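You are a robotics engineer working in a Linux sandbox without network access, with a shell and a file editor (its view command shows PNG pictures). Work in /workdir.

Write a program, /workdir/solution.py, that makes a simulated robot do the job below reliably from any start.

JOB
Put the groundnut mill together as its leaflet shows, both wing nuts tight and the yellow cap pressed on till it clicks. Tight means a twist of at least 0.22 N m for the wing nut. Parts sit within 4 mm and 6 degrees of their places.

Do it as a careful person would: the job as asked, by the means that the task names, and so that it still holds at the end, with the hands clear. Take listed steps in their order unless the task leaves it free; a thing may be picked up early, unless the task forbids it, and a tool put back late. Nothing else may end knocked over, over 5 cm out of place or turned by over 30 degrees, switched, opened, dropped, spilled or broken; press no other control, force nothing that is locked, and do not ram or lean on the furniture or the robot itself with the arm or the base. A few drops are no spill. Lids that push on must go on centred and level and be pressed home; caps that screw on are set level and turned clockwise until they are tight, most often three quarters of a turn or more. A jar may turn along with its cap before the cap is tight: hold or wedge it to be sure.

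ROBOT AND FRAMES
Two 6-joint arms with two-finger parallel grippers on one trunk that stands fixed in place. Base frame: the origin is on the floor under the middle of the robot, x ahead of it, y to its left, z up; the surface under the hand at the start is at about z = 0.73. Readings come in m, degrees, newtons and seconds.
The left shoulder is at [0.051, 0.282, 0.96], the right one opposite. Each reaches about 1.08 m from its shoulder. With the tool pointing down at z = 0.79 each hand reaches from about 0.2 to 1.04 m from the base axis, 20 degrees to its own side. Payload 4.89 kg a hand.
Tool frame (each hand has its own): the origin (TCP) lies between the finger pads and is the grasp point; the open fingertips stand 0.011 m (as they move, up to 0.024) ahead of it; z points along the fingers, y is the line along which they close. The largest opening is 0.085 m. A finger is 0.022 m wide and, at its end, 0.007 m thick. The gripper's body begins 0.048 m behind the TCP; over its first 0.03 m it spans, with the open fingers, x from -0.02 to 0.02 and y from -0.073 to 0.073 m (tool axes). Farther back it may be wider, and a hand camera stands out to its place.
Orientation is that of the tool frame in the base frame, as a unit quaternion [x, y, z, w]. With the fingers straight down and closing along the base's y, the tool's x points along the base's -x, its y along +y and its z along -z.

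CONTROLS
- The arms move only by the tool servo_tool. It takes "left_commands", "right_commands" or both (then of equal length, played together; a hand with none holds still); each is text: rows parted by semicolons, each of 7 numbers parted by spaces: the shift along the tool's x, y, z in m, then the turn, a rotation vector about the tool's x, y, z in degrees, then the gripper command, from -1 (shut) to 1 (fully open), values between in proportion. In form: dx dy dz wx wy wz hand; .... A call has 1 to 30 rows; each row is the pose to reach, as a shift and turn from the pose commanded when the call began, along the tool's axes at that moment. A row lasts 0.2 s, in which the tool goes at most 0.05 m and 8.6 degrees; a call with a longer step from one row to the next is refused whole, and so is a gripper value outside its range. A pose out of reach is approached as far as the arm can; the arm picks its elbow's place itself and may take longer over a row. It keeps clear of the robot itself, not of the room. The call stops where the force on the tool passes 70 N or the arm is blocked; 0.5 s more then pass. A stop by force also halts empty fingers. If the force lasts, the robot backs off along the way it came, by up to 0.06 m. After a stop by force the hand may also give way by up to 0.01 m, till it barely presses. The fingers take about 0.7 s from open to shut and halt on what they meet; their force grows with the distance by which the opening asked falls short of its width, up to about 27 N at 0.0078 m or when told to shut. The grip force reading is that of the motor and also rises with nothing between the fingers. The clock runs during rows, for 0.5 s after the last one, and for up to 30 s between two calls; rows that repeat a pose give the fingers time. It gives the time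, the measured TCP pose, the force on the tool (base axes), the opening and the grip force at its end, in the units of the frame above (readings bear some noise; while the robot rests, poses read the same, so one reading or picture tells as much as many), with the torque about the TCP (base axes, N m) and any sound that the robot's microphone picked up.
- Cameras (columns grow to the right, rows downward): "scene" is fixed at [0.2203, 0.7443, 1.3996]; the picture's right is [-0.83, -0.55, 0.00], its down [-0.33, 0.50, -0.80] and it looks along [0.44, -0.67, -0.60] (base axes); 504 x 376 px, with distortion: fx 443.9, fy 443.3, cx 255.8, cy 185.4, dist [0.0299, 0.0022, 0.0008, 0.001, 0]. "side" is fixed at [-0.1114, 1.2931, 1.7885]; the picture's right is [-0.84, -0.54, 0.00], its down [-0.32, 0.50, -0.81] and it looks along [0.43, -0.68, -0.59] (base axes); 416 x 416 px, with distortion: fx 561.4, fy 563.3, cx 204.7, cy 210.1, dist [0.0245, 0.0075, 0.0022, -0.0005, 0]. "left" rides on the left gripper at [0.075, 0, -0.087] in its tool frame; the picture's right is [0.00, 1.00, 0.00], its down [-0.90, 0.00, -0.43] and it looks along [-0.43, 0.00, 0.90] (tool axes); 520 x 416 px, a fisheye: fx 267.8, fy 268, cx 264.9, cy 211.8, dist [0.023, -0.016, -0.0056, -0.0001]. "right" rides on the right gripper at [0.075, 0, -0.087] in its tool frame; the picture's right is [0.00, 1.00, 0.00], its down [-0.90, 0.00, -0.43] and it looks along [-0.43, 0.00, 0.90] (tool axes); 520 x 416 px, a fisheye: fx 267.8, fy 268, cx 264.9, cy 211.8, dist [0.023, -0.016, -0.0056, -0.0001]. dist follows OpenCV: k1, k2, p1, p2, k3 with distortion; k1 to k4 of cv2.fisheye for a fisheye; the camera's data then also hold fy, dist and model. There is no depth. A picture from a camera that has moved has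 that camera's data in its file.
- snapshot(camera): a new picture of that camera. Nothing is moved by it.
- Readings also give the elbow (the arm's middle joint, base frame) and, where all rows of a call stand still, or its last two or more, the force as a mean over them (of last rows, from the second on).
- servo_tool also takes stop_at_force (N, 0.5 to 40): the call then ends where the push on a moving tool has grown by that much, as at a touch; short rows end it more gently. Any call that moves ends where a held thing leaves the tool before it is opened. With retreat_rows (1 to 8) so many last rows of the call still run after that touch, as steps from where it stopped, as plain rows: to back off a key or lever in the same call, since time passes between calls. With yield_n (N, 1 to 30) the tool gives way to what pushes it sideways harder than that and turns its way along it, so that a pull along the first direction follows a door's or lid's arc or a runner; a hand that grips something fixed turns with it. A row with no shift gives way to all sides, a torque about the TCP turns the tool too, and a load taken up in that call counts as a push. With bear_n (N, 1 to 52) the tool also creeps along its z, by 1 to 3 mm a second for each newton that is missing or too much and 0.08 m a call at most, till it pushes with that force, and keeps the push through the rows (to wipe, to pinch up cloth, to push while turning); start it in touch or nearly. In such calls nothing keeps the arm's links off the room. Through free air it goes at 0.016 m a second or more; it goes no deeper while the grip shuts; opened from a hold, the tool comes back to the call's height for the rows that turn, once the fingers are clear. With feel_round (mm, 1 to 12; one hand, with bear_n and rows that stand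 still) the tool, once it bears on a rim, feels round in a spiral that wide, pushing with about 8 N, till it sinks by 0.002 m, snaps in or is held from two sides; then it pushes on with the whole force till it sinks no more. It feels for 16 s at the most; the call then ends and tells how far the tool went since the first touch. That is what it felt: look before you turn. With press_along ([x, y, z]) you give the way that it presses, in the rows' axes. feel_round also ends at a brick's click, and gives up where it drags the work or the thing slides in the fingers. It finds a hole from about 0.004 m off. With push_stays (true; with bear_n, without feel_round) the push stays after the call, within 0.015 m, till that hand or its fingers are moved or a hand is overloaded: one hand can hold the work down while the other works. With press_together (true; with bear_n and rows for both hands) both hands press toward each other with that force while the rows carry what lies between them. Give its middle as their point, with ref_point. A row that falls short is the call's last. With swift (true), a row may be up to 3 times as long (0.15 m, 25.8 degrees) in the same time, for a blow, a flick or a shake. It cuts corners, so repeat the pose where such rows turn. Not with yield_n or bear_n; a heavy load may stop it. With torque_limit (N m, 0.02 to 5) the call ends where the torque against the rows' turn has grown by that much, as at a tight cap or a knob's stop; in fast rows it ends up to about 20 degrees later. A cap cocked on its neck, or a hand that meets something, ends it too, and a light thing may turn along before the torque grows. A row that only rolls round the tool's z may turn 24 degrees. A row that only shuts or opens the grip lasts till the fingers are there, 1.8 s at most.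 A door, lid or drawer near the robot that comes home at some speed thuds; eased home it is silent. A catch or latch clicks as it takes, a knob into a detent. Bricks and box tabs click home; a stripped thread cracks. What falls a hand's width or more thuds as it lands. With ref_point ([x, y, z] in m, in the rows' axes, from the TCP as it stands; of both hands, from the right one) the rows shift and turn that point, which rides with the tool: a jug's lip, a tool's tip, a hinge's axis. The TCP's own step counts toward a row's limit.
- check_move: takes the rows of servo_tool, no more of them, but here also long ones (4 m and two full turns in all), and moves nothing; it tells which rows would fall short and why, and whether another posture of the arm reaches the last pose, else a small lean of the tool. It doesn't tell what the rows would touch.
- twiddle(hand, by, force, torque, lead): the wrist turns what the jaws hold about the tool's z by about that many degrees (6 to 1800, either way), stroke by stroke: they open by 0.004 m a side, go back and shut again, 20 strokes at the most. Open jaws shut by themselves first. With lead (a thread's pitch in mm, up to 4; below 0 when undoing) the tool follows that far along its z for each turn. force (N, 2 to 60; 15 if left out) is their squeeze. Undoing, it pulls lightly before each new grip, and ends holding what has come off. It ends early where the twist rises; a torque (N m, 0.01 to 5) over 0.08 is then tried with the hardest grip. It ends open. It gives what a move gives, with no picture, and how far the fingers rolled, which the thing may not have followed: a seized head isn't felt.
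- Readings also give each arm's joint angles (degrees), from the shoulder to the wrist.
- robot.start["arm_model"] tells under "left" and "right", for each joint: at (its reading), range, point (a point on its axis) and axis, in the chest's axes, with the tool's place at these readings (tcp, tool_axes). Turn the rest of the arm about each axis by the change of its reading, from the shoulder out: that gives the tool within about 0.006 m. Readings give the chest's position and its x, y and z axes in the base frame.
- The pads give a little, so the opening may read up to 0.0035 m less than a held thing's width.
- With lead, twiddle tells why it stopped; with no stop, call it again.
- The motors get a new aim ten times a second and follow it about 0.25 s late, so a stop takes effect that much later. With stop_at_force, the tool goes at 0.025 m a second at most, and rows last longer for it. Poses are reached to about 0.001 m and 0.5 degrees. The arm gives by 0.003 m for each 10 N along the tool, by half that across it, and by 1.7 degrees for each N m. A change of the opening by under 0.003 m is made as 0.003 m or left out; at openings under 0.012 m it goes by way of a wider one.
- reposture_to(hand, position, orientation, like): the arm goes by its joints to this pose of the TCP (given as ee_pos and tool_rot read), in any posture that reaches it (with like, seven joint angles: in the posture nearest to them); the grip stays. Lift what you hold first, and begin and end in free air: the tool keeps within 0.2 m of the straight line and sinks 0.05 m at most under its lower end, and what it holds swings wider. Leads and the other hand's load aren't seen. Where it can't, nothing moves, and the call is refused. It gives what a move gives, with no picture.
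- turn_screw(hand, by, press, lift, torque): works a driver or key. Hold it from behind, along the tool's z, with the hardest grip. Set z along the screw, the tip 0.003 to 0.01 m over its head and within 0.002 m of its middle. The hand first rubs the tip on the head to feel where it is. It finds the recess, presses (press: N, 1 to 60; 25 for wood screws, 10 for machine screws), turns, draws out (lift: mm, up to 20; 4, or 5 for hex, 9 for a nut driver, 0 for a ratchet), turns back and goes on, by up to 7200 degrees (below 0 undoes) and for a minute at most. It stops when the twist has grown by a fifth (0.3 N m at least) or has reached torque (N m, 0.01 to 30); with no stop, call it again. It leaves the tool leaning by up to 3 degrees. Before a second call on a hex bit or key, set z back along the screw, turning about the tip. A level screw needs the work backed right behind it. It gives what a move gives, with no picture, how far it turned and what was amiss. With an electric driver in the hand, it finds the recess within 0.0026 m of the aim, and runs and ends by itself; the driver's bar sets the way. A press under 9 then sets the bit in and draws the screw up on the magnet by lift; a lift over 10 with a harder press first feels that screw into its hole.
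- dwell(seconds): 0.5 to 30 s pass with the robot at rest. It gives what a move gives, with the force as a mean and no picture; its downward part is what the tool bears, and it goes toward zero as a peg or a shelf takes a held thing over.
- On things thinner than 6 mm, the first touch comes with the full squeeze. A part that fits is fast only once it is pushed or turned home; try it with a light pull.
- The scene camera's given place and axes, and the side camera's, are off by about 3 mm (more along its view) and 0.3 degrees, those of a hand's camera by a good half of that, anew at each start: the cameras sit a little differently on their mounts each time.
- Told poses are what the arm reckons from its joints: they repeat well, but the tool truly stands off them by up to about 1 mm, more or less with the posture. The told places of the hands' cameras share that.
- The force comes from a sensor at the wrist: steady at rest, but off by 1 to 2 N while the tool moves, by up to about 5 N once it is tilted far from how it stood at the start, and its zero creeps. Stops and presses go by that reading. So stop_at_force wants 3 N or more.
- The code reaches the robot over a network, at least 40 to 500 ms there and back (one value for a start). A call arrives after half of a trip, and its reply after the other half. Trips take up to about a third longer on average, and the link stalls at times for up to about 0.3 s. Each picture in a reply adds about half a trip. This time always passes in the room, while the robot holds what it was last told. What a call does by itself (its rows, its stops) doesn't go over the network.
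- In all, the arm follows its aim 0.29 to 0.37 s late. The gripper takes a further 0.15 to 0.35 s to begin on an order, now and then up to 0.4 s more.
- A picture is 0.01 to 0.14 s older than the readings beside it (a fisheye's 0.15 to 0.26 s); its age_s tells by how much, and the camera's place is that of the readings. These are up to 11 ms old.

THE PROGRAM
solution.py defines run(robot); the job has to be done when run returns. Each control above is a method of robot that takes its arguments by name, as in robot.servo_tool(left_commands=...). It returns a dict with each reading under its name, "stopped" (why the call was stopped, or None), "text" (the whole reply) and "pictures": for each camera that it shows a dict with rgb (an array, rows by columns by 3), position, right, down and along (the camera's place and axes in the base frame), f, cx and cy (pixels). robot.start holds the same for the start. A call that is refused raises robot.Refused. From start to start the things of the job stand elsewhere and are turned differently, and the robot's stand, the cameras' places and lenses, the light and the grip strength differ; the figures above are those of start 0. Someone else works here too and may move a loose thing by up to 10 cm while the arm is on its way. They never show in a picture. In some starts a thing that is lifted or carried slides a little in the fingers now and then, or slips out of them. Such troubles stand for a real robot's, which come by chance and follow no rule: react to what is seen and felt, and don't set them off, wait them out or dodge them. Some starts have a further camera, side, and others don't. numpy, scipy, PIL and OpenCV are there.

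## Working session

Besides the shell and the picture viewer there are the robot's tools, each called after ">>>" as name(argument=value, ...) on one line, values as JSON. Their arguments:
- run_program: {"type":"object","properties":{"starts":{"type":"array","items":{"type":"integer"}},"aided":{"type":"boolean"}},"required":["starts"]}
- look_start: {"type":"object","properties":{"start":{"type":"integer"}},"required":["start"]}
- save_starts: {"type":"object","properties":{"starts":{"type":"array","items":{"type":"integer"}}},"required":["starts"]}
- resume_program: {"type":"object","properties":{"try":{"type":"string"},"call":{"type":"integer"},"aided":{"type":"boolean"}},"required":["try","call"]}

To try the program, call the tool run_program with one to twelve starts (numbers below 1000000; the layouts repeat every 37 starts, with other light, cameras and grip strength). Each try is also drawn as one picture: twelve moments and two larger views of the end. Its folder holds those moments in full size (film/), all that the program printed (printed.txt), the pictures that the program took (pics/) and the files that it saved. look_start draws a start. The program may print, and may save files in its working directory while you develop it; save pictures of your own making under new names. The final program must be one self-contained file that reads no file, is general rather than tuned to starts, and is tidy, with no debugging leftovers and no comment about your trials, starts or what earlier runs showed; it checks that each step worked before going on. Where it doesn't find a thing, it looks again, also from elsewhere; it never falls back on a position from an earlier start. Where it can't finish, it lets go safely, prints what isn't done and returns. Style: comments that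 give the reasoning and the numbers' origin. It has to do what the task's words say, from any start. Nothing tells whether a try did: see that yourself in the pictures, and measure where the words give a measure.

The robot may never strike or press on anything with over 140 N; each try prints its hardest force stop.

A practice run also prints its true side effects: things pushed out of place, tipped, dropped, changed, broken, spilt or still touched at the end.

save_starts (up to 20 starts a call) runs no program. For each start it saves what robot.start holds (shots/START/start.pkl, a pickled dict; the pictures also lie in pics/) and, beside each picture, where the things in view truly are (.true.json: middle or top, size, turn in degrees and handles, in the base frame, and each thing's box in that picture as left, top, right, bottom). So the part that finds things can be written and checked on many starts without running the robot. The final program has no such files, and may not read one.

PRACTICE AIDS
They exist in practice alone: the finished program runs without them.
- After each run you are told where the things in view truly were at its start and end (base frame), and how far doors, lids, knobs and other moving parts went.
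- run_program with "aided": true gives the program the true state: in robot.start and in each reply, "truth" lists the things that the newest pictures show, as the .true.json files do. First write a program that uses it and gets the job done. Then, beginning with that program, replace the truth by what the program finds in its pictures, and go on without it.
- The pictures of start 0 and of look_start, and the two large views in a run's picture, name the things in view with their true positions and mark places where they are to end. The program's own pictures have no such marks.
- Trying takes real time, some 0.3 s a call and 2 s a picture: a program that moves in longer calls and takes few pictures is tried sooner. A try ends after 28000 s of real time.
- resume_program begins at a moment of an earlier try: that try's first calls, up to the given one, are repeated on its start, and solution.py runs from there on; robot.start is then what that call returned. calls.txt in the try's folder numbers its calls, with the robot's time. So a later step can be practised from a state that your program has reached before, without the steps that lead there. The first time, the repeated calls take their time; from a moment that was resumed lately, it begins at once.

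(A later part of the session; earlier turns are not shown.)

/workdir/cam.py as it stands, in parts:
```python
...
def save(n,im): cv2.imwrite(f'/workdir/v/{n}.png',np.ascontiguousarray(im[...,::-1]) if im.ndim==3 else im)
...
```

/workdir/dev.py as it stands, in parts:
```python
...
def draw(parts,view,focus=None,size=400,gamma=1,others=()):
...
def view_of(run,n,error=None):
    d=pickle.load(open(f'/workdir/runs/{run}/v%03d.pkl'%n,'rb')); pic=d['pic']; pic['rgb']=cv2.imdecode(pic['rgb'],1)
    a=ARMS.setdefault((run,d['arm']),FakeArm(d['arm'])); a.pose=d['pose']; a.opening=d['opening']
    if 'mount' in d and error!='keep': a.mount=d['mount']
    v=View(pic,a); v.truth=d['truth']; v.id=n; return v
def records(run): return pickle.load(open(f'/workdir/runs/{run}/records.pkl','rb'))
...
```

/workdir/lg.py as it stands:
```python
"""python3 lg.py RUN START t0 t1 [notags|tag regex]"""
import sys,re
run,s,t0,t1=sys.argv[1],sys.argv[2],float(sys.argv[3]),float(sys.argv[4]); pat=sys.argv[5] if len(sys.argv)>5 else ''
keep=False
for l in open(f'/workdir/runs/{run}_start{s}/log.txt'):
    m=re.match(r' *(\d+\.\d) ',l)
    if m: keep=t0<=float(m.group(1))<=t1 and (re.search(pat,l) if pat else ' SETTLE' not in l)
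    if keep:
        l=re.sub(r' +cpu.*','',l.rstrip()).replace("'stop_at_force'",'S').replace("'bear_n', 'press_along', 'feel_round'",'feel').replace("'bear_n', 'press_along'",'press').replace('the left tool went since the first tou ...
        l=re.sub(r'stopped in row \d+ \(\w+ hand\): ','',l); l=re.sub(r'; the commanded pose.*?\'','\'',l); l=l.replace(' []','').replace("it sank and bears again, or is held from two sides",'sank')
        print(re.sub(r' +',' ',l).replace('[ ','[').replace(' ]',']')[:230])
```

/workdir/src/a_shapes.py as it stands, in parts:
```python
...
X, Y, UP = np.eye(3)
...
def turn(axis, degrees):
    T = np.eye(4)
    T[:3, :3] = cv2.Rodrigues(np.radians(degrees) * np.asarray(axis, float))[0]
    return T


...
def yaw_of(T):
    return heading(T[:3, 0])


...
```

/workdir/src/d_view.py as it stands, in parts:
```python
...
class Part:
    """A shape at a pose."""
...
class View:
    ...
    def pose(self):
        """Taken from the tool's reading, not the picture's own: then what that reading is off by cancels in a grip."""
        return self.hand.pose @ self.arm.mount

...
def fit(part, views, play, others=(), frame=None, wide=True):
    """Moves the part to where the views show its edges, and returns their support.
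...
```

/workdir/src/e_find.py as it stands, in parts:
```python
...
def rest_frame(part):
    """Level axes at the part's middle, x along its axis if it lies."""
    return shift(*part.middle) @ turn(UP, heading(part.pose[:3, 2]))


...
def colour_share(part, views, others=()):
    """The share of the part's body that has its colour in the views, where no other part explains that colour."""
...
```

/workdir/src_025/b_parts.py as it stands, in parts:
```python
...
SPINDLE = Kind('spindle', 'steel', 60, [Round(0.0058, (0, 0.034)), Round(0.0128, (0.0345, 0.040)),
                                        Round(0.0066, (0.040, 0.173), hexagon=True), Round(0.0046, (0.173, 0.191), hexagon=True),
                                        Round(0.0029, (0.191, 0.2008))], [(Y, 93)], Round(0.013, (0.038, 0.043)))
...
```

```bash
cd /workdir; python3 lg.py 027 33 0 620 '^ *[0-9.]+ [A-Z]' | head -120
```

```text
 0.0 STEP 0 survey 0 bush
 79.3 SURVEY [1, 2, 3, 4]
 79.3 FOUND
 base [0.8775 0.1171 0.8232] lean 0 ERR [-0.5 0.1 0.2] yaw -0.2 tilt 0/0.0
 plate [0.7159 0.0375 0.7356] lean 0 ERR [-1.1 -0.5 -0.4] yaw 0.0 tilt 0/0.0
 bridge [0.5951 0.1062 0.7356] lean 0 ERR [-0.9 -0.8 -0.4] yaw -0.4 tilt 0/0.0
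 hopper [0.7663 0.2972 0.7599] lean 0 ERR [-0.7 -0.8 -0.1] tilt 0/0.0
 pan [0.9069 0.3265 0.7469] lean 0 ERR [-0.1 -1.5 -0.1] tilt 0/0.0
 burr [0.6092 0.2638 0.7372] lean 0 ERR [-0.8 -1.2 0.2] yaw 10.1 tilt 0/0.0
 crank [0.6958 -0.142 0.759] lean 0 ERR [-1.2 -0. 0.] yaw 0.2 tilt 0/0.0
 worm [0.6916 0.1889 0.7492] lean 0 ERR [-0.4 -0.1 -0.8] yaw 1.1 tilt 0/0.0
 spindle [0.8446 -0.1358 0.8424] lean 0 ERR [-1.4 0.2 -0.6] yaw 28.3 tilt 0/0.0
 bush [0.8528 -0.0067 0.7477] lean 0 ERR [-1.2 -0.7 -0.3] tilt 0/0.0
 cap [0.6266 -0.0289 0.7386] lean 0
 wing nut [0.9404 -0.0425 0.7387] lean 0 ERR [-1.6 -0.5 -0.3] yaw -5.8 tilt 0/0.0
 wing nut [0.6041 -0.133 0.7387] lean 0 ERR [-0.9 -2. -0.3] yaw -4.2 tilt 0/0.0
 spacer [0.6797 -0.0389 0.7619] lean 0 ERR [-0.3 -0.9 -0.1] tilt 0/0.0
 spacer [0.9637 -0.1228 0.7619] lean 0 ERR [0.7 -1.8 -0.1] tilt 0/0.0
 spacer [0.6215 0.0177 0.7619] lean 0 ERR [-0.5 -1.3 -0.1] tilt 0/0.0
 spacer [0.6121 -0.199 0.7619] lean 0 ERR [-1.9 -0. -0.1] tilt 0/0.0
 holder [0.8446 -0.1358 0.7525] lean 0
 hemmed
 79.3 STEP 46 advance 0 bush
 79.3 PLAN bush [0.8528 -0.0067 0.7477] left cost 1.2/1.2 tilt 0->0 roll 35->41 rise 0.000 goal [0.8775 0.1171 0.749]
 113.7 MILL base [0.879 0.1177 0.8232] sup 0.40 moved [1.5 0.6 0.] rot [0. 0. -0.2] ERR [1. 0.7 0.2] yaw -0.4 tilt 0/0.0 [21, 22]
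 113.7 PLAN bush [0.8528 -0.0067 0.7477] left cost 0.5/0.5 tilt 0->0 roll 35->41 rise 0.000 goal [0.879 0.1177 0.749]
 120.7 REFIT bush [0.8537 -0.0061 0.7477] sup 0.40 moved [0.9 0.6 0.] rot [0. 0. 0.] ERR [-0.3 -0.1 -0.3] tilt 0/0.0 [23]
 137.0 LOAD bush [0.8782 0.1175 0.7998] sup 0.41 moved [0.2 -0.1 -0.4] rot [-0. 0.3 0.] ERR [-0.8 -0.5 -0.2] tilt 0/0.5 why 0.41 [24]
 137.0 TARGET base [0.878 0.1175 0.8232] sup 0.33 moved [-0.9 -0.2 0.] rot [0. 0. 0.1] ERR [0. 0.5 0.2] yaw -0.3 tilt 0/0.0 [24]
 141.4 LOWERED foot 0.0426 through 0.022
 146.3 LOWERED foot 0.034 through 0.022
 152.7 LOWERED foot 0.019 through 0.022
 166.1 MILL base [0.8784 0.1178 0.8232] sup 0.37 moved [-0.5 0.1 0.] rot [0. 0. -0.2] ERR [0.4 0.8 0.2] yaw -0.6 tilt 0/0.0 [25, 26]
 166.1 REFIT bush [0.8785 0.1176 0.7667] sup 0.42 moved [0.1 -0.2 0.] rot [0. 0. 0.] ERR [0.5 -0.4 -0.3] tilt 0/0.0 [25, 26]
 166.1 SEATED bush [0.8783 0.1178 0.7642] sup 0.44 moved [-0.1 -0. -2.5] rot [0. 0. 0.] ERR [0.3 -0.2 -2.8] tilt 0/0.0 colour 0.8406 [25, 26]
 166.1 STEP 76 advance 1 pan
 166.1 PLAN pan [0.9069 0.3265 0.7469] left cost 0.0/0.0 tilt 0->0 roll 57->56 rise 0.000 goal [0.8784 0.1178 0.744]
 176.4 REFIT pan [0.9077 0.3275 0.7469] sup 0.55 moved [0.9 1. 0.] rot [0. 0. 0.] ERR [0.7 -0.5 -0.1] tilt 0/0.0 [27]
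 193.2 LOAD pan [0.879 0.1186 0.8094] sup 0.51 moved [-0. 0.1 0.] rot [0.1 -0.3 0.] ERR [-0. 0.6 0.4] tilt 0/0.5 why 0.51 [28]
 193.2 TARGET base [0.8785 0.1181 0.8232] sup 0.28 moved [0. 0.3 0.] rot [0. 0. 0.7] ERR [0.5 1.1 0.2] yaw 0.1 tilt 0/0.0 [28]
 201.6 LOWERED foot 0.014 through 0.017
 214.8 MILL base [0.8787 0.1178 0.8232] sup 0.42 moved [0.2 -0. 0.] rot [0. 0. 0.4] ERR [0.7 0.8 0.2] yaw -0.2 tilt 0/0.0 [29, 30]
 214.8 REFIT bush [0.8785 0.1177 0.7667] sup 0.46 moved [-0.2 -0.2 0.] rot [0. 0. 0.] ERR [0.5 -0.3 -0.3] tilt 0/0.0 [29, 30]
 214.8 SEATED pan [0.879 0.1179 0.7599] sup 0.57 moved [0.3 0. -0.9] rot [0. 0. -0.] ERR [1. -0.1 -1.1] tilt 0/0.0 colour 0.7041 [29, 30]
 214.8 STEP 96 advance 2 spindle
 214.8 PLAN spindle [0.8446 -0.1358 0.8424] left cost 2.0/4.0 tilt 30->30 roll -5->11 rise 0.000 goal [0.8785 0.1177 0.751]
 221.3 REFIT spindle [0.8465 -0.1356 0.8424] sup 0.20 moved [1.9 0.3 0.] rot [0. 0. 0.4] ERR [0.5 0.4 -0.6] yaw 28.7 tilt 0/0.0 [31]
 221.3 RETRY why the spindle is not where it was
 221.3 STEP 99 recover 2 spindle
 298.6 SURVEY [32, 33, 34, 35]
 298.6 MILL base [0.8775 0.1162 0.8232] sup 0.37 moved [-1.1 -1.6 0.] rot [0. 0. 0.1] ERR [-0.5 -0.8 0.2] yaw -0.1 tilt 0/0.0 [40, 38, 36, 42]
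 298.6 FOUND
 base [0.8775 0.1162 0.8232] lean 0 ERR [-0.5 -0.8 0.2] yaw -0.1 tilt 0/0.0
 bush [0.8774 0.1161 0.7667] lean 0 ERR [-0.6 -1.9 -0.3] tilt 0/0.0
 pan [0.8775 0.1162 0.7609] lean 0 ERR [-0.5 -1.8 -0.1] tilt 0/0.0
 plate [0.7156 0.0379 0.7356] lean 0 ERR [-1.4 -0.1 -0.4] yaw 0.0 tilt 0/0.0
 bridge [0.5952 0.1065 0.7356] lean 0 ERR [-0.8 -0.5 -0.4] yaw -0.5 tilt 0/0.0
 hopper [0.7668 0.2971 0.7599] lean 0 ERR [-0.2 -0.9 -0.1] tilt 0/0.0
 burr [0.6093 0.2641 0.7372] lean 0 ERR [-0.7 -0.9 0.2] yaw 11.7 tilt 0/0.0
 crank [0.696 -0.1419 0.759] lean 0 ERR [-1. 0.1 0.] yaw 0.2 tilt 0/0.0
 worm [0.6919 0.1888 0.7492] lean 0 ERR [-0.1 -0.2 -0.8] yaw 1.4 tilt 0/0.0
 spindle [1.0399 -0.0345 0.8424] lean 0 ERR [193.9 101.5 -0.6] yaw 29.3 tilt 0/0.0
 cap [0.6266 -0.0287 0.7386] lean 0
 wing nut [0.6036 -0.1321 0.7387] lean 0 ERR [-1.4 -1.1 -0.3] yaw 0.7 tilt 0/0.0
 wing nut [0.9415 -0.0429 0.7387] lean 0 ERR [-0.5 -0.9 -0.3] yaw 0.1 tilt 0/0.0
 spacer [0.6801 -0.0387 0.7619] lean 0 ERR [0.1 -0.7 -0.1] tilt 0/0.0
 spacer [0.6216 0.0184 0.7619] lean 0 ERR [-0.4 -0.6 -0.1] tilt 0/0.0
 spacer [0.9608 -0.122 0.7619] lean 0 ERR [-2.2 -1. -0.1] tilt 0/0.0
 spacer [0.6129 -0.2004 0.7619] lean 0 ERR [-1.1 -1.4 -0.1] tilt 0/0.0
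 holder [1.0399 -0.0345 0.7525] lean 0
 hemmed
 298.6 STEP 143 advance 2 spindle
 298.6 PLAN spindle [1.0399 -0.0345 0.8424] right cost 3.9/6.9 tilt 45->45 roll 12->32 rise 0.000 goal [0.8774 0.1161 0.751]
 319.5 MILL base [0.879 0.1176 0.8232] sup 0.52 moved [1.5 1.3 0.] rot [0. 0. -0.1] ERR [1. 0.6 0.2] yaw -0.3 tilt 0/0.0 [52, 53]
 319.5 REFIT bush [0.8792 0.1174 0.7667] sup 0.59 moved [0.3 -0. 0.] rot [0. 0. 0.] ERR [1.2 -0.6 -0.3] tilt 0/0.0 [52, 53]
 319.5 PLAN spindle [1.0399 -0.0345 0.8424] right cost 3.9/7.0 tilt 45->45 roll 12->32 rise 0.000 goal [0.8792 0.1174 0.751]
 326.4 REFIT spindle [1.0384 -0.0349 0.8424] sup 0.18 moved [-1.4 -0.5 0.] rot [0. 0. -0.5] ERR [192.4 101.1 -0.6] yaw 28.8 tilt 0/0.0 [54]
 326.4 RETRY why the spindle is not where it was
 326.4 STEP 151 recover 2 spindle
 400.3 SURVEY [55, 56, 57, 58]
 400.3 MILL base [0.8784 0.1167 0.8232] sup 0.39 moved [-0.6 -0.8 0.] rot [0. 0. -0.4] ERR [0.4 -0.3 0.2] yaw -0.7 tilt 0/0.0 [69, 71, 59, 61]
 400.3 FOUND
 base [0.8784 0.1167 0.8232] lean 0 ERR [0.4 -0.3 0.2] yaw -0.7 tilt 0/0.0
 bush [0.8786 0.1166 0.7667] lean 0 ERR [0.6 -1.4 -0.3] tilt 0/0.0
 pan [0.8784 0.1167 0.7609] lean 0 ERR [0.4 -1.3 -0.1] tilt 0/0.0
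 plate [0.7159 0.0375 0.7356] lean 0 ERR [-1.1 -0.5 -0.4] yaw 0.1 tilt 0/0.0
 bridge [0.5952 0.1062 0.7356] lean 0 ERR [-0.8 -0.8 -0.4] yaw -0.4 tilt 0/0.0
 hopper [0.7659 0.2975 0.7599] lean 0 ERR [-1.1 -0.5 -0.1] tilt 0/0.0
 burr [0.609 0.2635 0.7372] lean 0 ERR [-1. -1.5 0.2] yaw 11.7 tilt 0/0.0
 crank [0.6963 -0.1428 0.759] lean 0 ERR [-0.7 -0.8 0.] yaw 0.2 tilt 0/0.0
 worm [0.6916 0.1888 0.7492] lean 0 ERR [-0.4 -0.2 -0.8] yaw 0.7 tilt 0/0.0
 cap [0.6269 -0.0289 0.7386] lean 0
 wing nut [0.6047 -0.1324 0.7387] lean 0 ERR [-0.3 -1.4 -0.3] yaw -2.5 tilt 0/0.0
 wing nut [0.9404 -0.0433 0.7387] lean 0 ERR [-1.6 -1.3 -0.3] yaw -1.5 tilt 0/0.0
 spacer [0.9634 -0.1227 0.7619] lean 0 ERR [0.4 -1.7 -0.1] tilt 0/0.0
 spacer [0.6217 0.0177 0.7619] lean 0 ERR [-0.3 -1.3 -0.1] tilt 0/0.0
 spacer [0.6801 -0.0392 0.7619] lean 0 ERR [0.1 -1.2 -0.1] tilt 0/0.0
 spacer [0.6124 -0.1984 0.7619] lean 0 ERR [-1.6 0.6 -0.1] tilt 0/0.0
 holder [1.0399 -0.0345 0.7525] lean 0
 hemmed
 400.3 STEP 195 advance 2 spindle
 400.3 RETRY why the spindle is not to be seen
 400.3 STEP 195 recover 2 spindle
 423.2 MILL base [0.8782 0.1174 0.8232] sup 0.41 moved [-0.3 0.7 0.] rot [0. 0. 0.4] ERR [0.2 0.4 0.2] yaw -0.3 tilt 0/0.0 [75, 76]
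 423.2 REFIT bush [0.8785 0.1173 0.7667] sup 0.46 moved [0.2 0.1 0.] rot [0. 0. 0.] ERR [0.5 -0.7 -0.3] tilt 0/0.0 [75, 76]
 423.2 SEATED spindle [0.88 0.1173 0.8513] sup 0.05 moved [1.5 -0.1 -0.1] rot [0. 0. -0.4] ERR [34. 253.3 8.3] yaw 0.3 tilt 0/0.0 colour 0.0001 [75, 76]
 423.2 SEATED spindle [0.8764 0.1259 0.8815] sup 0.10 moved [-2.1 8.5 30.1] rot [-5. -1.5 -8.5] ERR [30.4 261.9 38.5] yaw -7.8 tilt 0/5.2 colour 0.3078 [75, 76]
 498.8 SURVEY [77, 78, 79, 80]
 498.8 MILL base [0.8777 0.1167 0.8232] sup 0.43 moved [-0.5 -0.7 0.] rot [0. 0. 0.1] ERR [-0.3 -0.3 0.2] yaw -0.2 tilt 0/0.0 [85, 83, 81, 91]
 498.8 FOUND
 base [0.8777 0.1167 0.8232] lean 0 ERR [-0.3 -0.3 0.2] yaw -0.2 tilt 0/0.0
 bush [0.878 0.1166 0.7667] lean 0 ERR [0. -1.4 -0.3] tilt 0/0.0
 pan [0.8777 0.1167 0.7609] lean 0 ERR [-0.3 -1.3 -0.1] tilt 0/0.0
 plate [0.7156 0.0379 0.7356] lean 0 ERR [-1.4 -0.1 -0.4] yaw 0.2 tilt 0/0.0
 bridge [0.5952 0.1063 0.7356] lean 0 ERR [-0.8 -0.7 -0.4] yaw -0.4 tilt 0/0.0
 hopper [0.7659 0.2971 0.7599] lean 0 ERR [-1.1 -0.9 -0.1] tilt 0/0.0
 burr [0.609 0.2638 0.7372] lean 0 ERR [-1. -1.2 0.2] yaw 11.9 tilt 0/0.0
 crank [0.6962 -0.1422 0.759] lean 0 ERR [-0.8 -0.2 0.] yaw 0.2 tilt 0/0.0
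 worm [0.6917 0.1887 0.7492] lean 0 ERR [-0.3 -0.3 -0.8] yaw 0.9 tilt 0/0.0
 spindle [1.0039 -0.0158 0.74] lean 91 ERR [157.9 120.2 -103.] yaw 3.0 tilt 0/91.1
```

```bash
cd /workdir; cat dev.py cam.py plan_view.py
```

```text
import sys,pickle,glob,time,json
def source(upto='x'):
    return ''.join(open(f).read() for f in sorted(glob.glob('/workdir/src/*.py')) if f.split('/')[-1][0]<=upto)
def note(*a,**k): pass
exec(compile(source(),'solution','exec'))
from cam import save,tile,load
np.set_printoptions(precision=4,suppress=True,linewidth=200)
KINDS={'mill base':BASE,'paste pan':PAN,'spindle bush':BUSH,'mill spindle':SPINDLE,'grinding burr':BURR,'feed worm':WORM,'post spacer':SPACER,'grinding plate':PLATE,'mill hopper':HOPPER,'mill bridge':BRIDGE,'wing nut':NUT,'mill crank':CRANK,'spindle cap':CAP}
def true_pose(t):
    k=KINDS[t['name']]; mid=(k.low+k.high)/2
    T=shift(*t['centre'])@turn(UP,t['yaw'])
    if t['tilt']>5: return T@turn(Y,t['tilt'])@shift(*-mid)
    T=T@shift(*-mid); T[2,3]=t['foot_top_z'][0]
    return T
def all_truth(ds):
    out={}
    for d in ds:
        for t in d['truth'] or []:
            if t['name'] in KINDS: out[(t['name'],tuple(t['centre']))]=t
    return list(out.values())
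class FakeArm:
    def __init__(s,name):
        s.name=name; s.wood=np.array([165,125,108.]); s.opening=0.085; s.mount_error=np.eye(4)
        s.mount=np.eye(4); a=unit(np.array([-0.4305,0,0.9026])); s.mount[:3,:3]=np.c_[Y,np.cross(a,Y),a]; s.mount[:3,3]=[0.0751,0,-0.0877]
def survey_data(start,run='023'):
    ds=[load(f'{run}_start{start}/'[:-1]+'','s%02d'%k) if 0 else pickle.load(open(f'/workdir/runs/{run}_start{start}/s%02d.pkl'%k,'rb')) for k in range(16)]
    arms=[FakeArm('left'),FakeArm('right')]
    views=[]
    for k,d in enumerate(ds):
        a=arms[k//8]; a.pose=shift(*d['p']); a.pose[:3,:3]=Rotation.from_quat(d['q']).as_matrix(); views.append(View(d['pic'],a))
    return views,all_truth(ds),arms
STARTS=[1,2,3,5,6,8,15,16,18,25,29,36]
def draw(parts,view,focus=None,size=400,gamma=1,others=()):
    pts=[]
    for p in parts:
        e=Edges(p,[view],others); 
        if len(e.points): pts.append(view.project(e.points))
    if not pts: return np.zeros((size,size,3),np.uint8)
    uv=np.vstack(pts); c=(uv.min(0)+uv.max(0))/2; half=max((uv.max(0)-uv.min(0)).max()/2+6,12)
    s=size/(2*half); M=np.array([[s,0,size/2-s*c[0]],[0,s,size/2-s*c[1]]])
    im=cv2.warpAffine(view.rgb,M,(size,size),flags=cv2.INTER_CUBIC); im=(255*(im.clip(0,255)/255)**gamma).astype(np.uint8)
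    for u in uv@M[:,:2].T+M[:,2]: cv2.circle(im,tuple(np.round(u).astype(int)),1,(0,255,0),-1)
    return np.ascontiguousarray(im[::-1,::-1])
ARMS={}
def view_of(run,n,error=None):
    d=pickle.load(open(f'/workdir/runs/{run}/v%03d.pkl'%n,'rb')); pic=d['pic']; pic['rgb']=cv2.imdecode(pic['rgb'],1)
    a=ARMS.setdefault((run,d['arm']),FakeArm(d['arm'])); a.pose=d['pose']; a.opening=d['opening']
    if 'mount' in d and error!='keep': a.mount=d['mount']
    v=View(pic,a); v.truth=d['truth']; v.id=n; return v
def records(run): return pickle.load(open(f'/workdir/runs/{run}/records.pkl','rb'))
BYNAME={k.name:k for k in [*KINDS.values(),HOLDER]}
def parts_of(l): return [Part(BYNAME[n],T) for n,T in l or []]
NAMES={k.name:n for n,k in KINDS.items()}
def truth_of(part,views):
    c=[t for v in views for t in v.truth if t['name']==NAMES.get(part.kind.name)]
    return min(c,key=lambda t:length(part.middle-t['centre'])) if c else None
def calibrate_run(run):
    V=[view_of(run,n,'keep') for n in range(1,21)]
    for name in ('left','right'): calibrate([v for v in V if v.arm.name==name])
import numpy as np, cv2, pickle, glob
def project(pic,P):
    P=np.asarray(P,float); d=P-pic['position']
    x=d@pic['right']; y=d@pic['down']; z=d@pic['along']
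    k=pic['dist']
    if pic['model']=='fisheye':
        r=np.hypot(x,y)+1e-12; t=np.arctan2(r,z); t2=t*t
        s=t*(1+t2*(k[0]+t2*(k[1]+t2*(k[2]+t2*k[3]))))/r
        return np.stack([pic['cx']+pic['f']*x*s,pic['cy']+pic['fy']*y*s],-1)
    x=x/z;y=y/z;r2=x*x+y*y;s=1+k[0]*r2+k[1]*r2*r2+k[4]*r2**3
    return np.stack([pic['cx']+pic['f']*(x*s+2*k[2]*x*y+k[3]*(r2+2*x*x)),pic['cy']+pic['fy']*(y*s+k[2]*(r2+2*y*y)+2*k[3]*x*y)],-1)
def ray(pic,uv):
    uv=np.asarray(uv,float);k=pic['dist']
    x=(uv[...,0]-pic['cx'])/pic['f'];y=(uv[...,1]-pic['cy'])/pic['fy']
    rd=np.hypot(x,y)+1e-12;t=rd.copy()
    for _ in range(10):
        t2=t*t;t=rd/(1+t2*(k[0]+t2*(k[1]+t2*(k[2]+t2*k[3]))))
    s=np.sin(t)/rd
    return (x*s)[...,None]*pic['right']+(y*s)[...,None]*pic['down']+np.cos(t)[...,None]*pic['along']
def hit(pic,uv,z):
    d=ray(pic,uv);return pic['position']+d*((z-pic['position'][2])/d[...,2])[...,None]
def plane(pic,o,a,b,half,res):
    """image of plane through o; columns along a, rows along b"""
    hx,hy=(half,half) if np.isscalar(half) else half
    u=np.arange(-hx,hx+res/2,res);v=np.arange(-hy,hy+res/2,res)
    P=np.asarray(o)+u[None,:,None]*np.asarray(a,float)+v[:,None,None]*np.asarray(b,float)
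    uv=project(pic,P).astype(np.float32)
    return cv2.remap(pic['rgb'],uv[...,0],uv[...,1],cv2.INTER_CUBIC)
def load(run,n):
    return pickle.load(open(glob.glob(f'/workdir/runs/{run}*/{n}.pkl')[0],'rb'))
def tri(obs):
    A=np.zeros((3,3));b=np.zeros(3)
    for pic,uv in obs:
        d=ray(pic,np.array(uv,float));M=np.eye(3)-np.outer(d,d);A+=M;b+=M@pic['position']
    return np.linalg.solve(A,b)
def save(n,im): cv2.imwrite(f'/workdir/v/{n}.png',np.ascontiguousarray(im[...,::-1]) if im.ndim==3 else im)
def grid(im,res,step=0.005,label=None):
    im=np.ascontiguousarray(im).copy();h,w=im.shape[:2]
    n=int(w*res/2/step)
    for k in range(-n,n+1):
        x=int(round((w-1)/2+k*step/res));cv2.line(im,(x,0),(x,10 if k%2 else 18),(0,255,0),1);cv2.line(im,(x,h-1),(x,h-10),(0,255,0),1)
    n=int(h*res/2/step)
    for k in range(-n,n+1):
        y=int(round((h-1)/2+k*step/res));cv2.line(im,(0,y),(10 if k%2 else 18,y),(0,255,0),1)
    cv2.drawMarker(im,(w//2,h//2),(0,255,0),cv2.MARKER_CROSS,10,1)
    if label: cv2.putText(im,label,(22,36),0,0.6,(255,255,0),2)
    return im
def tile(ims,n):
    h=max(i.shape[0] for i in ims);w=max(i.shape[1] for i in ims)
    ims=[np.pad(i if i.ndim==3 else np.dstack([i]*3),((0,h-i.shape[0]),(0,w-i.shape[1]),(0,0))) for i in ims]
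    while len(ims)%n: ims.append(np.zeros_like(ims[0]))
    return np.vstack([np.hstack(ims[i:i+n]) for i in range(0,len(ims),n)])
"""python3 plan_view.py RUN START... : top view mosaics of the survey with the relief"""
from dev import *
def mosaic(run,ids=range(1,21)):
    G=grid((0.25,-0.75,TABLE),(1.35,0.95,TABLE),0.003)[:,:,0]
    acc=[];
    for n in ids:
        v=view_of(run,n); p=v.project(G); m=sample(v.unscreened,p)>0.9
        im=sample(v.rgb,p); im[~m]=np.nan; acc.append(im)
    import warnings; warnings.simplefilter('ignore')
    im=np.nan_to_num(np.nanmedian(acc,axis=0)).clip(0,255).astype(np.uint8)
    rec=[r for r in records(run) if r['tag']=='found'][0]
    px=lambda P:np.rint((P[:,:2]-G[0,0,:2])/0.003).astype(int)
    for q in px(rec['surfaces']):
        if 0<=q[0]<im.shape[0] and 0<=q[1]<im.shape[1]: im[q[0],q[1]]=(0,255,255)
    for p in parts_of(rec['mill']+rec['loose']):
        for q in px(apply(p.pose,p.kind.rim_points)): im[q[0],q[1]]=(0,255,0)
    im=np.ascontiguousarray(im)
    for x in np.arange(0.3,1.4,0.1):
        for y in np.arange(-0.7,1,0.1):
            q=px(np.array([[x,y,0]]))[0]; cv2.circle(im,(int(q[1]),int(q[0])),2 if abs(y)<0.01 or abs(x-0.5)<0.01 else 1,(255,255,255),-1)
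    return im[::-1,::-1]
if __name__=='__main__':
    ims=[mosaic(f'{sys.argv[1]}_start{s}') for s in sys.argv[2:]]
    while len(ims)%3: ims.append(ims[0]*0)
    save('plan',np.vstack([np.hstack(ims[k:k+3]) for k in range(0,len(ims),3)]))
```

```bash
cd /workdir; cat > t_a.py <<'E'
from dev import *
run='027_start33'
R=[r for r in records(run) if r['tag']=='refit' and r['part'][0]=='spindle']
r=R[0]; v=view_of(run,r['views'][0]); p=Part(SPINDLE,r['part'][1])
ims=[v.rgb.clip(0,255).astype(np.uint8)[::-1,::-1], draw([p],v,size=416)]
for a in range(0,60,10):
    q=Part(SPINDLE,p.pose@turn(UP,a)); s=fit(q,[v],(0.002,0.002,0,0,0,2),[],rest_frame(q)); print(a,round(s,2),q.middle,yaw_of(q.pose),colour_share(q,[v]))
save('a',np.hstack(ims))
import glob
for d in sorted(glob.glob('runs/027_*')):
    print(d,[(r['part'][0][:4],round(r['support'],2)) for r in records(d[5:]) if r['tag']=='refit' and (r['support']<0.33)])
E
python3 t_a.py
```

```text
0 0.19 [ 0.8465 -0.1355  0.8424] -1.8784984837743033 0.494362
10 0.18 [ 0.8463 -0.1354  0.8424] 7.928992705950436 0.49930993
20 0.25 [ 0.8464 -0.1359  0.8424] 25.391788186307963 0.5139911
30 0.26 [ 0.8463 -0.1357  0.8424] 28.14137139096212 0.50670725
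40 0.25 [ 0.8466 -0.1356  0.8424] 31.895586069246345 0.49628034
50 0.19 [ 0.8462 -0.1358  0.8424] 45.566106060847616 0.49665466
runs/027_start0 [('spin', np.float64(0.28)), ('spin', np.float64(0.28)), ('spin', np.float64(0.21))]
runs/027_start15 [('spin', np.float64(0.25)), ('spin', np.float64(0.3)), ('spin', np.float64(0.28)), ('spin', np.float64(0.31)), ('spin', np.float64(0.29)), ('spin', np.float64(0.33)), ('spin', np.float64(0.31)), ('spin', np.float64(0.32)), ('spin', np.float64(0.32)), ('wing', np.float64(0.32)), ('spin', np.float64(0.31)), ('spin', np.float64(0.18))]
runs/027_start25 []
runs/027_start33 [('spin', np.float64(0.2)), ('spin', np.float64(0.18))]
runs/027_start34 [('spin', np.float64(0.32)), ('hopp', np.float64(0.08)), ('spin', np.float64(0.2))]
runs/027_start4 [('spin', np.float64(0.27)), ('spin', np.float64(0.15))]
runs/027_start6 [('spin', np.float64(0.29)), ('spin', np.float64(0.32)), ('spin', np.float64(0.31)), ('spin', np.float64(0.29)), ('spin', np.float64(0.24))]
runs/027_start7 [('spin', np.float64(0.29)), ('spin', np.float64(0.33)), ('spin', np.float64(0.31)), ('spin', np.float64(0.3)), ('spin', np.float64(0.3)), ('spin', np.float64(0.33)), ('spin', np.float64(0.32)), ('spin', np.float64(0.32))]
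```

View /workdir/v/a.png

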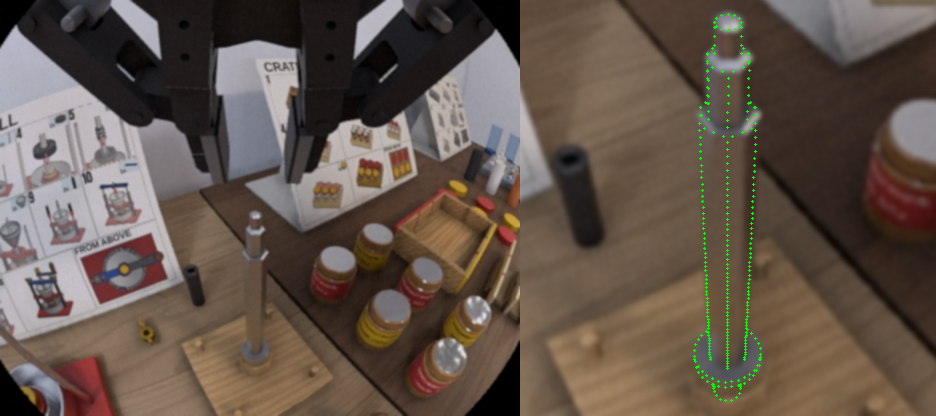

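```bash
cd /workdir; python3 lg.py 027 7 0 1200 'FOUND|PLAN|RETRY|STEP' | cut -c1-150 | head -90; python3 lg.py 027 7 1180 1800 'FOUND|PLAN|RETRY|STEP' | grep -v -E '^ (base|bush|pan|spindle|burr|worm|spacer|plate|hopper|bridge|holder|cap|crank)' | cut -c1-150
```

```text
 0.0 STEP 0 survey 0 bush
 70.4 FOUND
 base [0.865 0.0757 0.8232] lean 0 ERR [-0. 0.7 0.2] yaw -0.7 tilt 0/0.0
 plate [0.747 0.0736 0.7356] lean 0 ERR [-2. 1.6 -0.4] yaw -0.9 tilt 0/0.0
 bridge [0.6443 0.067 0.7356] lean 0 ERR [-2.7 1. -0.4] yaw -0.4 tilt 0/0.0
 hopper [0.7472 0.3263 0.7599] lean 0 ERR [-1.8 1.3 -0.1] tilt 0/0.0
 pan [0.8943 0.2918 0.7469] lean 0 ERR [-1.7 0.8 -0.1] tilt 0/0.0
 burr [0.6408 0.2181 0.7372] lean 0 ERR [-2.2 1.1 0.2] yaw -11.2 tilt 0/0.0
 crank [0.6852 -0.094 0.759] lean 0 ERR [-1.8 -1. 0.] yaw -0.7 tilt 0/0.0
 worm [0.7277 0.2189 0.7492] lean 0 ERR [-1.3 0.9 -0.8] yaw -2.8 tilt 0/0.0
 spindle [0.9155 -0.1461 0.8424] lean 0 ERR [1.5 -1.1 -0.6] yaw -22.0 tilt 0/0.0
 bush [0.9602 0.1583 0.7477] lean 0 ERR [-1.8 1.3 -0.3] tilt 0/0.0
 cap [0.7902 -0.0426 0.7386] lean 0
 wing nut [0.8114 -0.1263 0.7387] lean 0 ERR [-1.6 -2.3 -0.3] yaw 0.7 tilt 0/0.0
 wing nut [0.9948 0.0912 0.7387] lean 0 ERR [-2.2 2.2 -0.3] yaw 12.6 tilt 0/0.0
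 spacer [0.9694 0.0129 0.7619] lean 0 ERR [1.4 -0.1 -0.1] tilt 0/0.0
 spacer [0.9237 -0.0395 0.7619] lean 0 ERR [-0.3 -1.5 -0.1] tilt 0/0.0
 spacer [0.7058 0.1187 0.7619] lean 0 ERR [0.8 0.7 -0.1] tilt 0/0.0
 spacer [0.7246 0.0711 0.7739] lean 0 ERR [-1.4 2.1 -0.1] tilt 0/0.0
 holder [0.9155 -0.1461 0.7525] lean 0
 hemmed [('wing nut', array([0.995, 0.091, 0.739]))]
 70.4 STEP 46 advance 0 bush
 70.4 PLAN bush [0.9602 0.1583 0.7477] left cost 1.7/3.7 tilt 15->15 roll -39->-33 rise 0.000 goal [0.865 0.0757 0.749]
 105.1 PLAN bush [0.9602 0.1583 0.7477] left cost 1.0/2.2 tilt 15->15 roll -7->63 rise 0.000 goal [0.8644 0.0746 0.749]
 149.6 STEP 75 advance 1 pan
 149.6 PLAN pan [0.8943 0.2918 0.7469] left cost 0.0/0.0 tilt 0->0 roll -45->-45 rise 0.000 goal [0.8646 0.0744 0.744]
 194.0 STEP 95 advance 2 spindle
 194.0 PLAN wing nut [0.9948 0.0912 0.7387] left cost 3.2/5.9 tilt 30->30 roll -164->89 rise 0.000 goal [0.81 0.23 0.73]
 207.0 PLAN spindle [0.9155 -0.1461 0.8424] right cost 2.7/4.7 tilt 30->30 roll 31->38 rise 0.000 goal [0.865 0.0745 0.751]
 232.9 PLAN spindle [0.9155 -0.1461 0.8424] right cost 2.0/4.0 tilt 30->30 roll 31->37 rise 0.000 goal [0.8657 0.0743 0.751]
 274.4 STEP 127 advance 3 burr
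 274.4 PLAN burr [0.6408 0.2181 0.7372] right cost 2.0/5.7 tilt 30->30 roll 59->38 rise 0.060 goal [0.866 0.0749 0.791]
 284.9 PLAN burr [0.6431 0.2171 0.7372] right cost 2.0/5.7 tilt 30->30 roll 13->38 rise 0.060 goal [0.866 0.0749 0.791]
 382.1 STEP 160 advance 4 worm
 382.1 PLAN worm [0.7277 0.2189 0.7492] left cost 1.7/3.3 tilt 15->15 roll 32->61 rise 0.050 goal [0.8659 0.0754 0.806]
 404.4 PLAN worm [0.7277 0.2189 0.7492] left cost 1.0/2.6 tilt 15->15 roll 48->74 rise 0.050 goal [0.8649 0.0751 0.806]
 451.6 STEP 188 advance 5 spacer
 451.6 PLAN spacer [0.7246 0.0711 0.7739] left cost 1.0/2.6 tilt 15->15 roll 50->52 rise 0.055 goal [0.8655 0.0066 0.744]
 506.2 STEP 209 advance 6 spacer
 506.2 PLAN spacer [0.7058 0.1187 0.7619] left cost 0.0/0.6 tilt 0->0 roll 44->40 rise 0.058 goal [0.8638 0.1426 0.744]
 556.1 STEP 229 advance 7 plate
 556.1 PLAN plate [0.747 0.0736 0.7356] left cost 2.0/5.7 tilt 30->30 roll -46->-48 rise 0.065 goal [0.8644 0.0742 0.808]
 605.6 STEP 253 advance 8 hopper
 605.6 PLAN hopper [0.7472 0.3263 0.7599] left cost 3.0/6.0 tilt 45->45 roll -118->-118 rise 0.000 goal [0.8641 0.0753 0.811]
 680.6 STEP 277 advance 9 spacer
 680.6 PLAN spacer [0.9694 0.0129 0.7619] right cost 3.5/5.5 tilt 30->30 roll 44->42 rise 0.000 goal [0.8646 0.0066 0.82]
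 701.9 PLAN spacer [0.9694 0.0129 0.7619] right cost 2.8/4.8 tilt 30->30 roll 44->43 rise 0.000 goal [0.866 0.0076 0.82]
 754.7 STEP 306 advance 10 spacer
 754.7 PLAN spacer [0.9237 -0.0395 0.7619] right cost 2.0/4.6 tilt 30->30 roll 46->-27 rise 0.008 goal [0.8649 0.143 0.82]
 803.9 STEP 326 advance 11 bridge
 803.9 PLAN bridge [0.6443 0.067 0.7356] left cost 1.7/2.7 tilt 15->15 roll 96->101 rise 0.000 goal [0.8646 0.0755 0.885]
 825.0 PLAN bridge [0.6443 0.067 0.7356] left cost 1.0/2.0 tilt 15->15 roll 96->99 rise 0.000 goal [0.8643 0.075 0.885]
 872.9 STEP 357 advance 12 wing nut
 872.9 PLAN wing nut [0.8114 -0.1263 0.7387] left cost 1.0/2.0 tilt 15->15 roll -11->-12 rise 0.000 goal [0.8643 0.0062 0.9045]
 922.6 STEP 378 advance 12 wing nut
1121.2 STEP 460 advance 13 wing nut
1121.2 RETRY why there is no way to take the wing nut
1121.2 STEP 460 recover 13 wing nut
1189.3 FOUND
 base [0.8638 0.0759 0.8232] lean 0 ERR [-1.2 0.9 0.2] yaw -0.3 tilt 0/0.0
 bush [0.8641 0.0751 0.7667] lean 0 ERR [-0.9 0.1 -0.3] tilt 0/0.0
 pan [0.8638 0.0759 0.7609] lean 0 ERR [-1.2 1.9 -0.1] tilt 0/0.0
 spindle [0.8643 0.0766 0.8514] lean 0 ERR [-0.7 1.6 -0.6] yaw -1.6 tilt 0/0.0
 burr [0.8636 0.0755 0.7985] lean 0 ERR [-1.4 0.5 0.5] yaw 2.3 tilt 0/0.0
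 worm [0.8639 0.0761 0.8262] lean 0 ERR [-1.1 1.1 0.2] yaw 7.0 tilt 0/0.0
 spacer [0.8635 0.0079 0.7759] lean 0 ERR [-1.5 0.9 -0.1] tilt 0/0.0
 spacer [0.8642 0.1439 0.7759] lean 0 ERR [-0.8 0.9 -0.1] tilt 0/0.0
 plate [0.8638 0.0759 0.8138] lean 0 ERR [-2.2 0.9 -0.1] yaw -0.3 tilt 0/0.0
 hopper [0.8638 0.0759 0.8409] lean 0 ERR [-1.2 0.9 -0.1] tilt 0/0.0
 spacer [0.8635 0.0079 0.8519] lean 0 ERR [-1.5 0.9 -1.1] tilt 0/0.0
 spacer [0.8642 0.1439 0.8519] lean 0 ERR [-0.8 0.9 -1.1] tilt 0/0.0
 bridge [0.8638 0.0759 0.8909] lean 0 ERR [-1.2 0.9 -0.1] yaw -0.3 tilt 0/0.0
 wing nut [0.8635 0.0079 0.9038] lean 0 ERR [-1.5 0.9 -2.2] yaw 1.9 tilt 0/0.0
 crank [0.6852 -0.0939 0.759] lean 0 ERR [-1.8 -0.9 0.] yaw -0.5 tilt 0/0.0
 cap [0.7903 -0.0429 0.7386] lean 0
 holder [0.9155 -0.1461 0.7525] lean 0
 hemmed
1189.3 STEP 504 advance 13 wing nut
1189.3 RETRY why the wing nut is not to be seen
1189.3 STEP 504 recover 13 wing nut
1189.3 FOUND
 wing nut [0.8635 0.0079 0.9038] lean 0 ERR [-1.5 0.9 -2.2] yaw 1.9 tilt 0/0.0
 hemmed
1189.3 STEP 504 advance 13 wing nut
1189.3 RETRY why the wing nut is not to be seen
1189.3 STEP 504 recover 13 wing nut
1283.5 FOUND
 wing nut [0.8635 0.0075 0.9038] lean 0 ERR [-1.5 0.5 -2.2] yaw 1.0 tilt 0/0.0
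 hemmed
1283.5 STEP 556 advance 13 wing nut
1283.5 RETRY why the wing nut is not to be seen
1283.5 STEP 556 recover 13 wing nut
1378.2 FOUND
 wing nut [0.8634 0.0078 0.9038] lean 0 ERR [-1.6 0.8 -2.2] yaw 1.3 tilt 0/0.0
 hemmed
1378.2 STEP 607 advance 13 wing nut
1378.2 RETRY why the wing nut is not to be seen
1378.2 STEP 607 recover 13 wing nut
1474.0 FOUND
 wing nut [0.8642 0.0078 0.9038] lean 0 ERR [-0.8 0.8 -2.2] yaw 1.2 tilt 0/0.0
 wing nut [0.8517 -0.2649 0.7387] lean 0 ERR [-13.3 -271.9 -167.4] yaw 56.8 tilt 0/0.0
 hemmed
1474.0 STEP 659 advance 13 wing nut
1474.0 PLAN wing nut [0.8517 -0.2649 0.7387] right cost 3.6/5.3 tilt 15->15 roll -4->-26 rise 0.000 goal [0.69 0.035 0.73]
1489.5 RETRY why the right arm met something
1489.5 STEP 661 recover 13 wing nut
1554.9 FOUND
 wing nut [0.8635 0.0077 0.9038] lean 0 ERR [-1.5 0.7 -2.2] yaw 0.9 tilt 0/0.0
 hemmed
1554.9 STEP 705 advance 13 wing nut
1554.9 RETRY why the wing nut is not to be seen
1554.9 STEP 705 recover 13 wing nut
1639.3 FOUND
 wing nut [0.8646 0.0069 0.9038] lean 0 ERR [-0.4 -0.1 -2.2] yaw 1.9 tilt 0/0.0
 hemmed
1639.3 STEP 754 advance 13 wing nut
1639.3 RETRY why the wing nut is not to be seen
1639.3 STEP 754 recover 13 wing nut
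1735.2 FOUND
 wing nut [0.8694 0.0123 0.9038] lean 0 ERR [4.4 5.3 -2.2] yaw 12.0 tilt 0/0.0
 wing nut [0.8591 -0.2592 0.7387] lean 180 ERR [-5.9 -266.2 -167.4] yaw 49.0 tilt 0/180.0
 hemmed
1735.2 STEP 806 advance 13 wing nut
1735.2 RETRY why there is no way to take the wing nut
```

```bash
cd /workdir; python3 lg.py 027 7 194 208; python3 lg.py 027 7 1470 1492; python3 lg.py 027 7 1640 1750 'MILL'
```

```text
 194.0 . 94 l 11 [0.8651 0.0745 0.9615] roll 95.3 tilt 0.3 w 0.0850 F [-1.1, 0.1, -0.1] tw -0.01
 194.0 MILL base [0.8647 0.0749 0.8232] sup 0.44 moved [0.1 0.5 0.] rot [0. 0. 0.1] ERR [-0.3 -0.1 0.2] yaw 0.6 tilt 0/0.0 [29, 30]
 194.0 REFIT bush [0.865 0.0745 0.7667] sup 0.48 moved [0.2 -0.4 0.] rot [0. 0. 0.] ERR [-0. -0.5 -0.3] tilt 0/0.0 [29, 30]
 194.0 SEATED pan [0.865 0.0741 0.7587] sup 0.58 moved [0.2 -0.9 -2.2] rot [0. 0. 0.] ERR [-0. 0.1 -2.3] tilt 0/0.0 colour 0.7301 [29, 30]
 194.0 STEP 95 advance 2 spindle
 194.0 PLAN wing nut [0.9948 0.0912 0.7387] left cost 3.2/5.9 tilt 30->30 roll -164->89 rise 0.000 goal [0.81 0.23 0.73]
 200.9 . 96 l 24 [0.9491 0.0853 0.9612] roll -79.9 tilt 20.4 w 0.0294 F [-1.0, -0.2, -1.4] tw -0.01
 204.4 . 97 l 14 [0.9883 0.0905 0.9615] roll -163.6 tilt 30.2 w 0.0294 F [-1.3, -0.8, -1.9] tw -0.01
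 207.0 . 98 l 9 [0.9882 0.0901 0.7946] roll -163.8 tilt 29.9 w 0.0294 F [-1.0, -0.8, -1.8] tw -0.02
 207.0 REFIT wing nut [0.9975 0.0884 0.7387] sup 0.37 moved [2.7 -2.8 0.] rot [0. 0. -12.7] ERR [0.5 -0.6 -0.3] yaw -0.2 tilt 0/0.0 [31]
 207.0 PLAN spindle [0.9155 -0.1461 0.8424] right cost 2.7/4.7 tilt 30->30 roll 31->38 rise 0.000 goal [0.865 0.0745 0.751]
1472.5 . 656 r 25 [0.6812 -0.1258 1.0509] roll -93.7 tilt 0.5 w 0.0850 F [0.1, -0.1, -0.6] tw -0.03
1474.0 . 658 r 3 [0.7198 -0.1256 1.0492] roll -93.3 tilt 0.1 w 0.0850 F [-0.5, -0.6, -0.6] tw -0.04
1474.0 SURVEY [155, 156, 157, 158]
1474.0 MILL base [0.8654 0.0757 0.8232] sup 0.38 moved [1.4 1.3 0.] rot [0. 0. -0.] ERR [0.4 0.7 0.2] yaw -1.0 tilt 0/0.0 [163, 161, 171, 173]
1474.0 FOUND
 base [0.8654 0.0757 0.8232] lean 0 ERR [0.4 0.7 0.2] yaw -1.0 tilt 0/0.0
 bush [0.8657 0.0749 0.7667] lean 0 ERR [0.7 -0.1 -0.3] tilt 0/0.0
 pan [0.8654 0.0757 0.7609] lean 0 ERR [0.4 1.7 -0.1] tilt 0/0.0
 spindle [0.8659 0.0765 0.8514] lean 0 ERR [0.9 1.5 -0.6] yaw -2.3 tilt 0/0.0
 burr [0.8652 0.0754 0.7985] lean 0 ERR [0.2 0.4 0.5] yaw 1.6 tilt 0/0.0
 worm [0.8655 0.076 0.8262] lean 0 ERR [0.5 1. 0.2] yaw 6.3 tilt 0/0.0
 spacer [0.8642 0.0078 0.7759] lean 0 ERR [-0.8 0.8 -0.1] tilt 0/0.0
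 spacer [0.8666 0.1437 0.7759] lean 0 ERR [1.6 0.7 -0.1] tilt 0/0.0
 plate [0.8654 0.0757 0.8138] lean 0 ERR [-0.6 0.7 -0.1] yaw -1.0 tilt 0/0.0
 hopper [0.8654 0.0757 0.8409] lean 0 ERR [0.4 0.7 -0.1] tilt 0/0.0
 spacer [0.8642 0.0078 0.8519] lean 0 ERR [-0.8 0.8 -1.1] tilt 0/0.0
 spacer [0.8666 0.1437 0.8519] lean 0 ERR [1.6 0.7 -1.1] tilt 0/0.0
 bridge [0.8654 0.0757 0.8909] lean 0 ERR [0.4 0.7 -0.1] yaw -1.0 tilt 0/0.0
 wing nut [0.8642 0.0078 0.9038] lean 0 ERR [-0.8 0.8 -2.2] yaw 1.2 tilt 0/0.0
 crank [0.6851 -0.0935 0.759] lean 0 ERR [-1.9 -0.5 0.] yaw -0.5 tilt 0/0.0
 cap [0.7895 -0.0401 0.7386] lean 0
 wing nut [0.8517 -0.2649 0.7387] lean 0 ERR [-13.3 -271.9 -167.4] yaw 56.8 tilt 0/0.0
 holder [0.9155 -0.1461 0.7525] lean 0
 hemmed
1474.0 STEP 659 advance 13 wing nut
1474.0 PLAN wing nut [0.8517 -0.2649 0.7387] right cost 3.6/5.3 tilt 15->15 roll -4->-26 rise 0.000 goal [0.69 0.035 0.73]
1486.8 . 660 r 18 [0.8539 -0.2653 0.9719] roll -4.5 tilt 15.1 w 0.0301 F [-0.5, 0.1, -0.6] tw -0.01
1489.5 . 661 r 10 [0.859 -0.2675 0.8137] roll -4.4 tilt 13.7 w 0.0314 F [-0.2, 1.4, 3.7] tw -0.03 ['the force on the tool passed its limit at 70 N (the readings are from after the stop)']
1489.5 RETRY why the right arm met something
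1489.5 STEP 661 recover 13 wing nut
1665.3 MILL base [0.8645 0.0741 0.8232] sup 0.31 moved [-1.7 -0. 0.] rot [0. 0. 1.] ERR [-0.5 -0.9 0.2] yaw -0.4 tilt 0/0.0 [217, 218]
1735.2 MILL base [0.8704 0.0742 0.8232] sup 0.31 moved [6. 0.1 0.] rot [0. 0. -0.5] ERR [5.4 -0.8 0.2] yaw -0.9 tilt 0/0.0 [235, 227, 225, 237]
```

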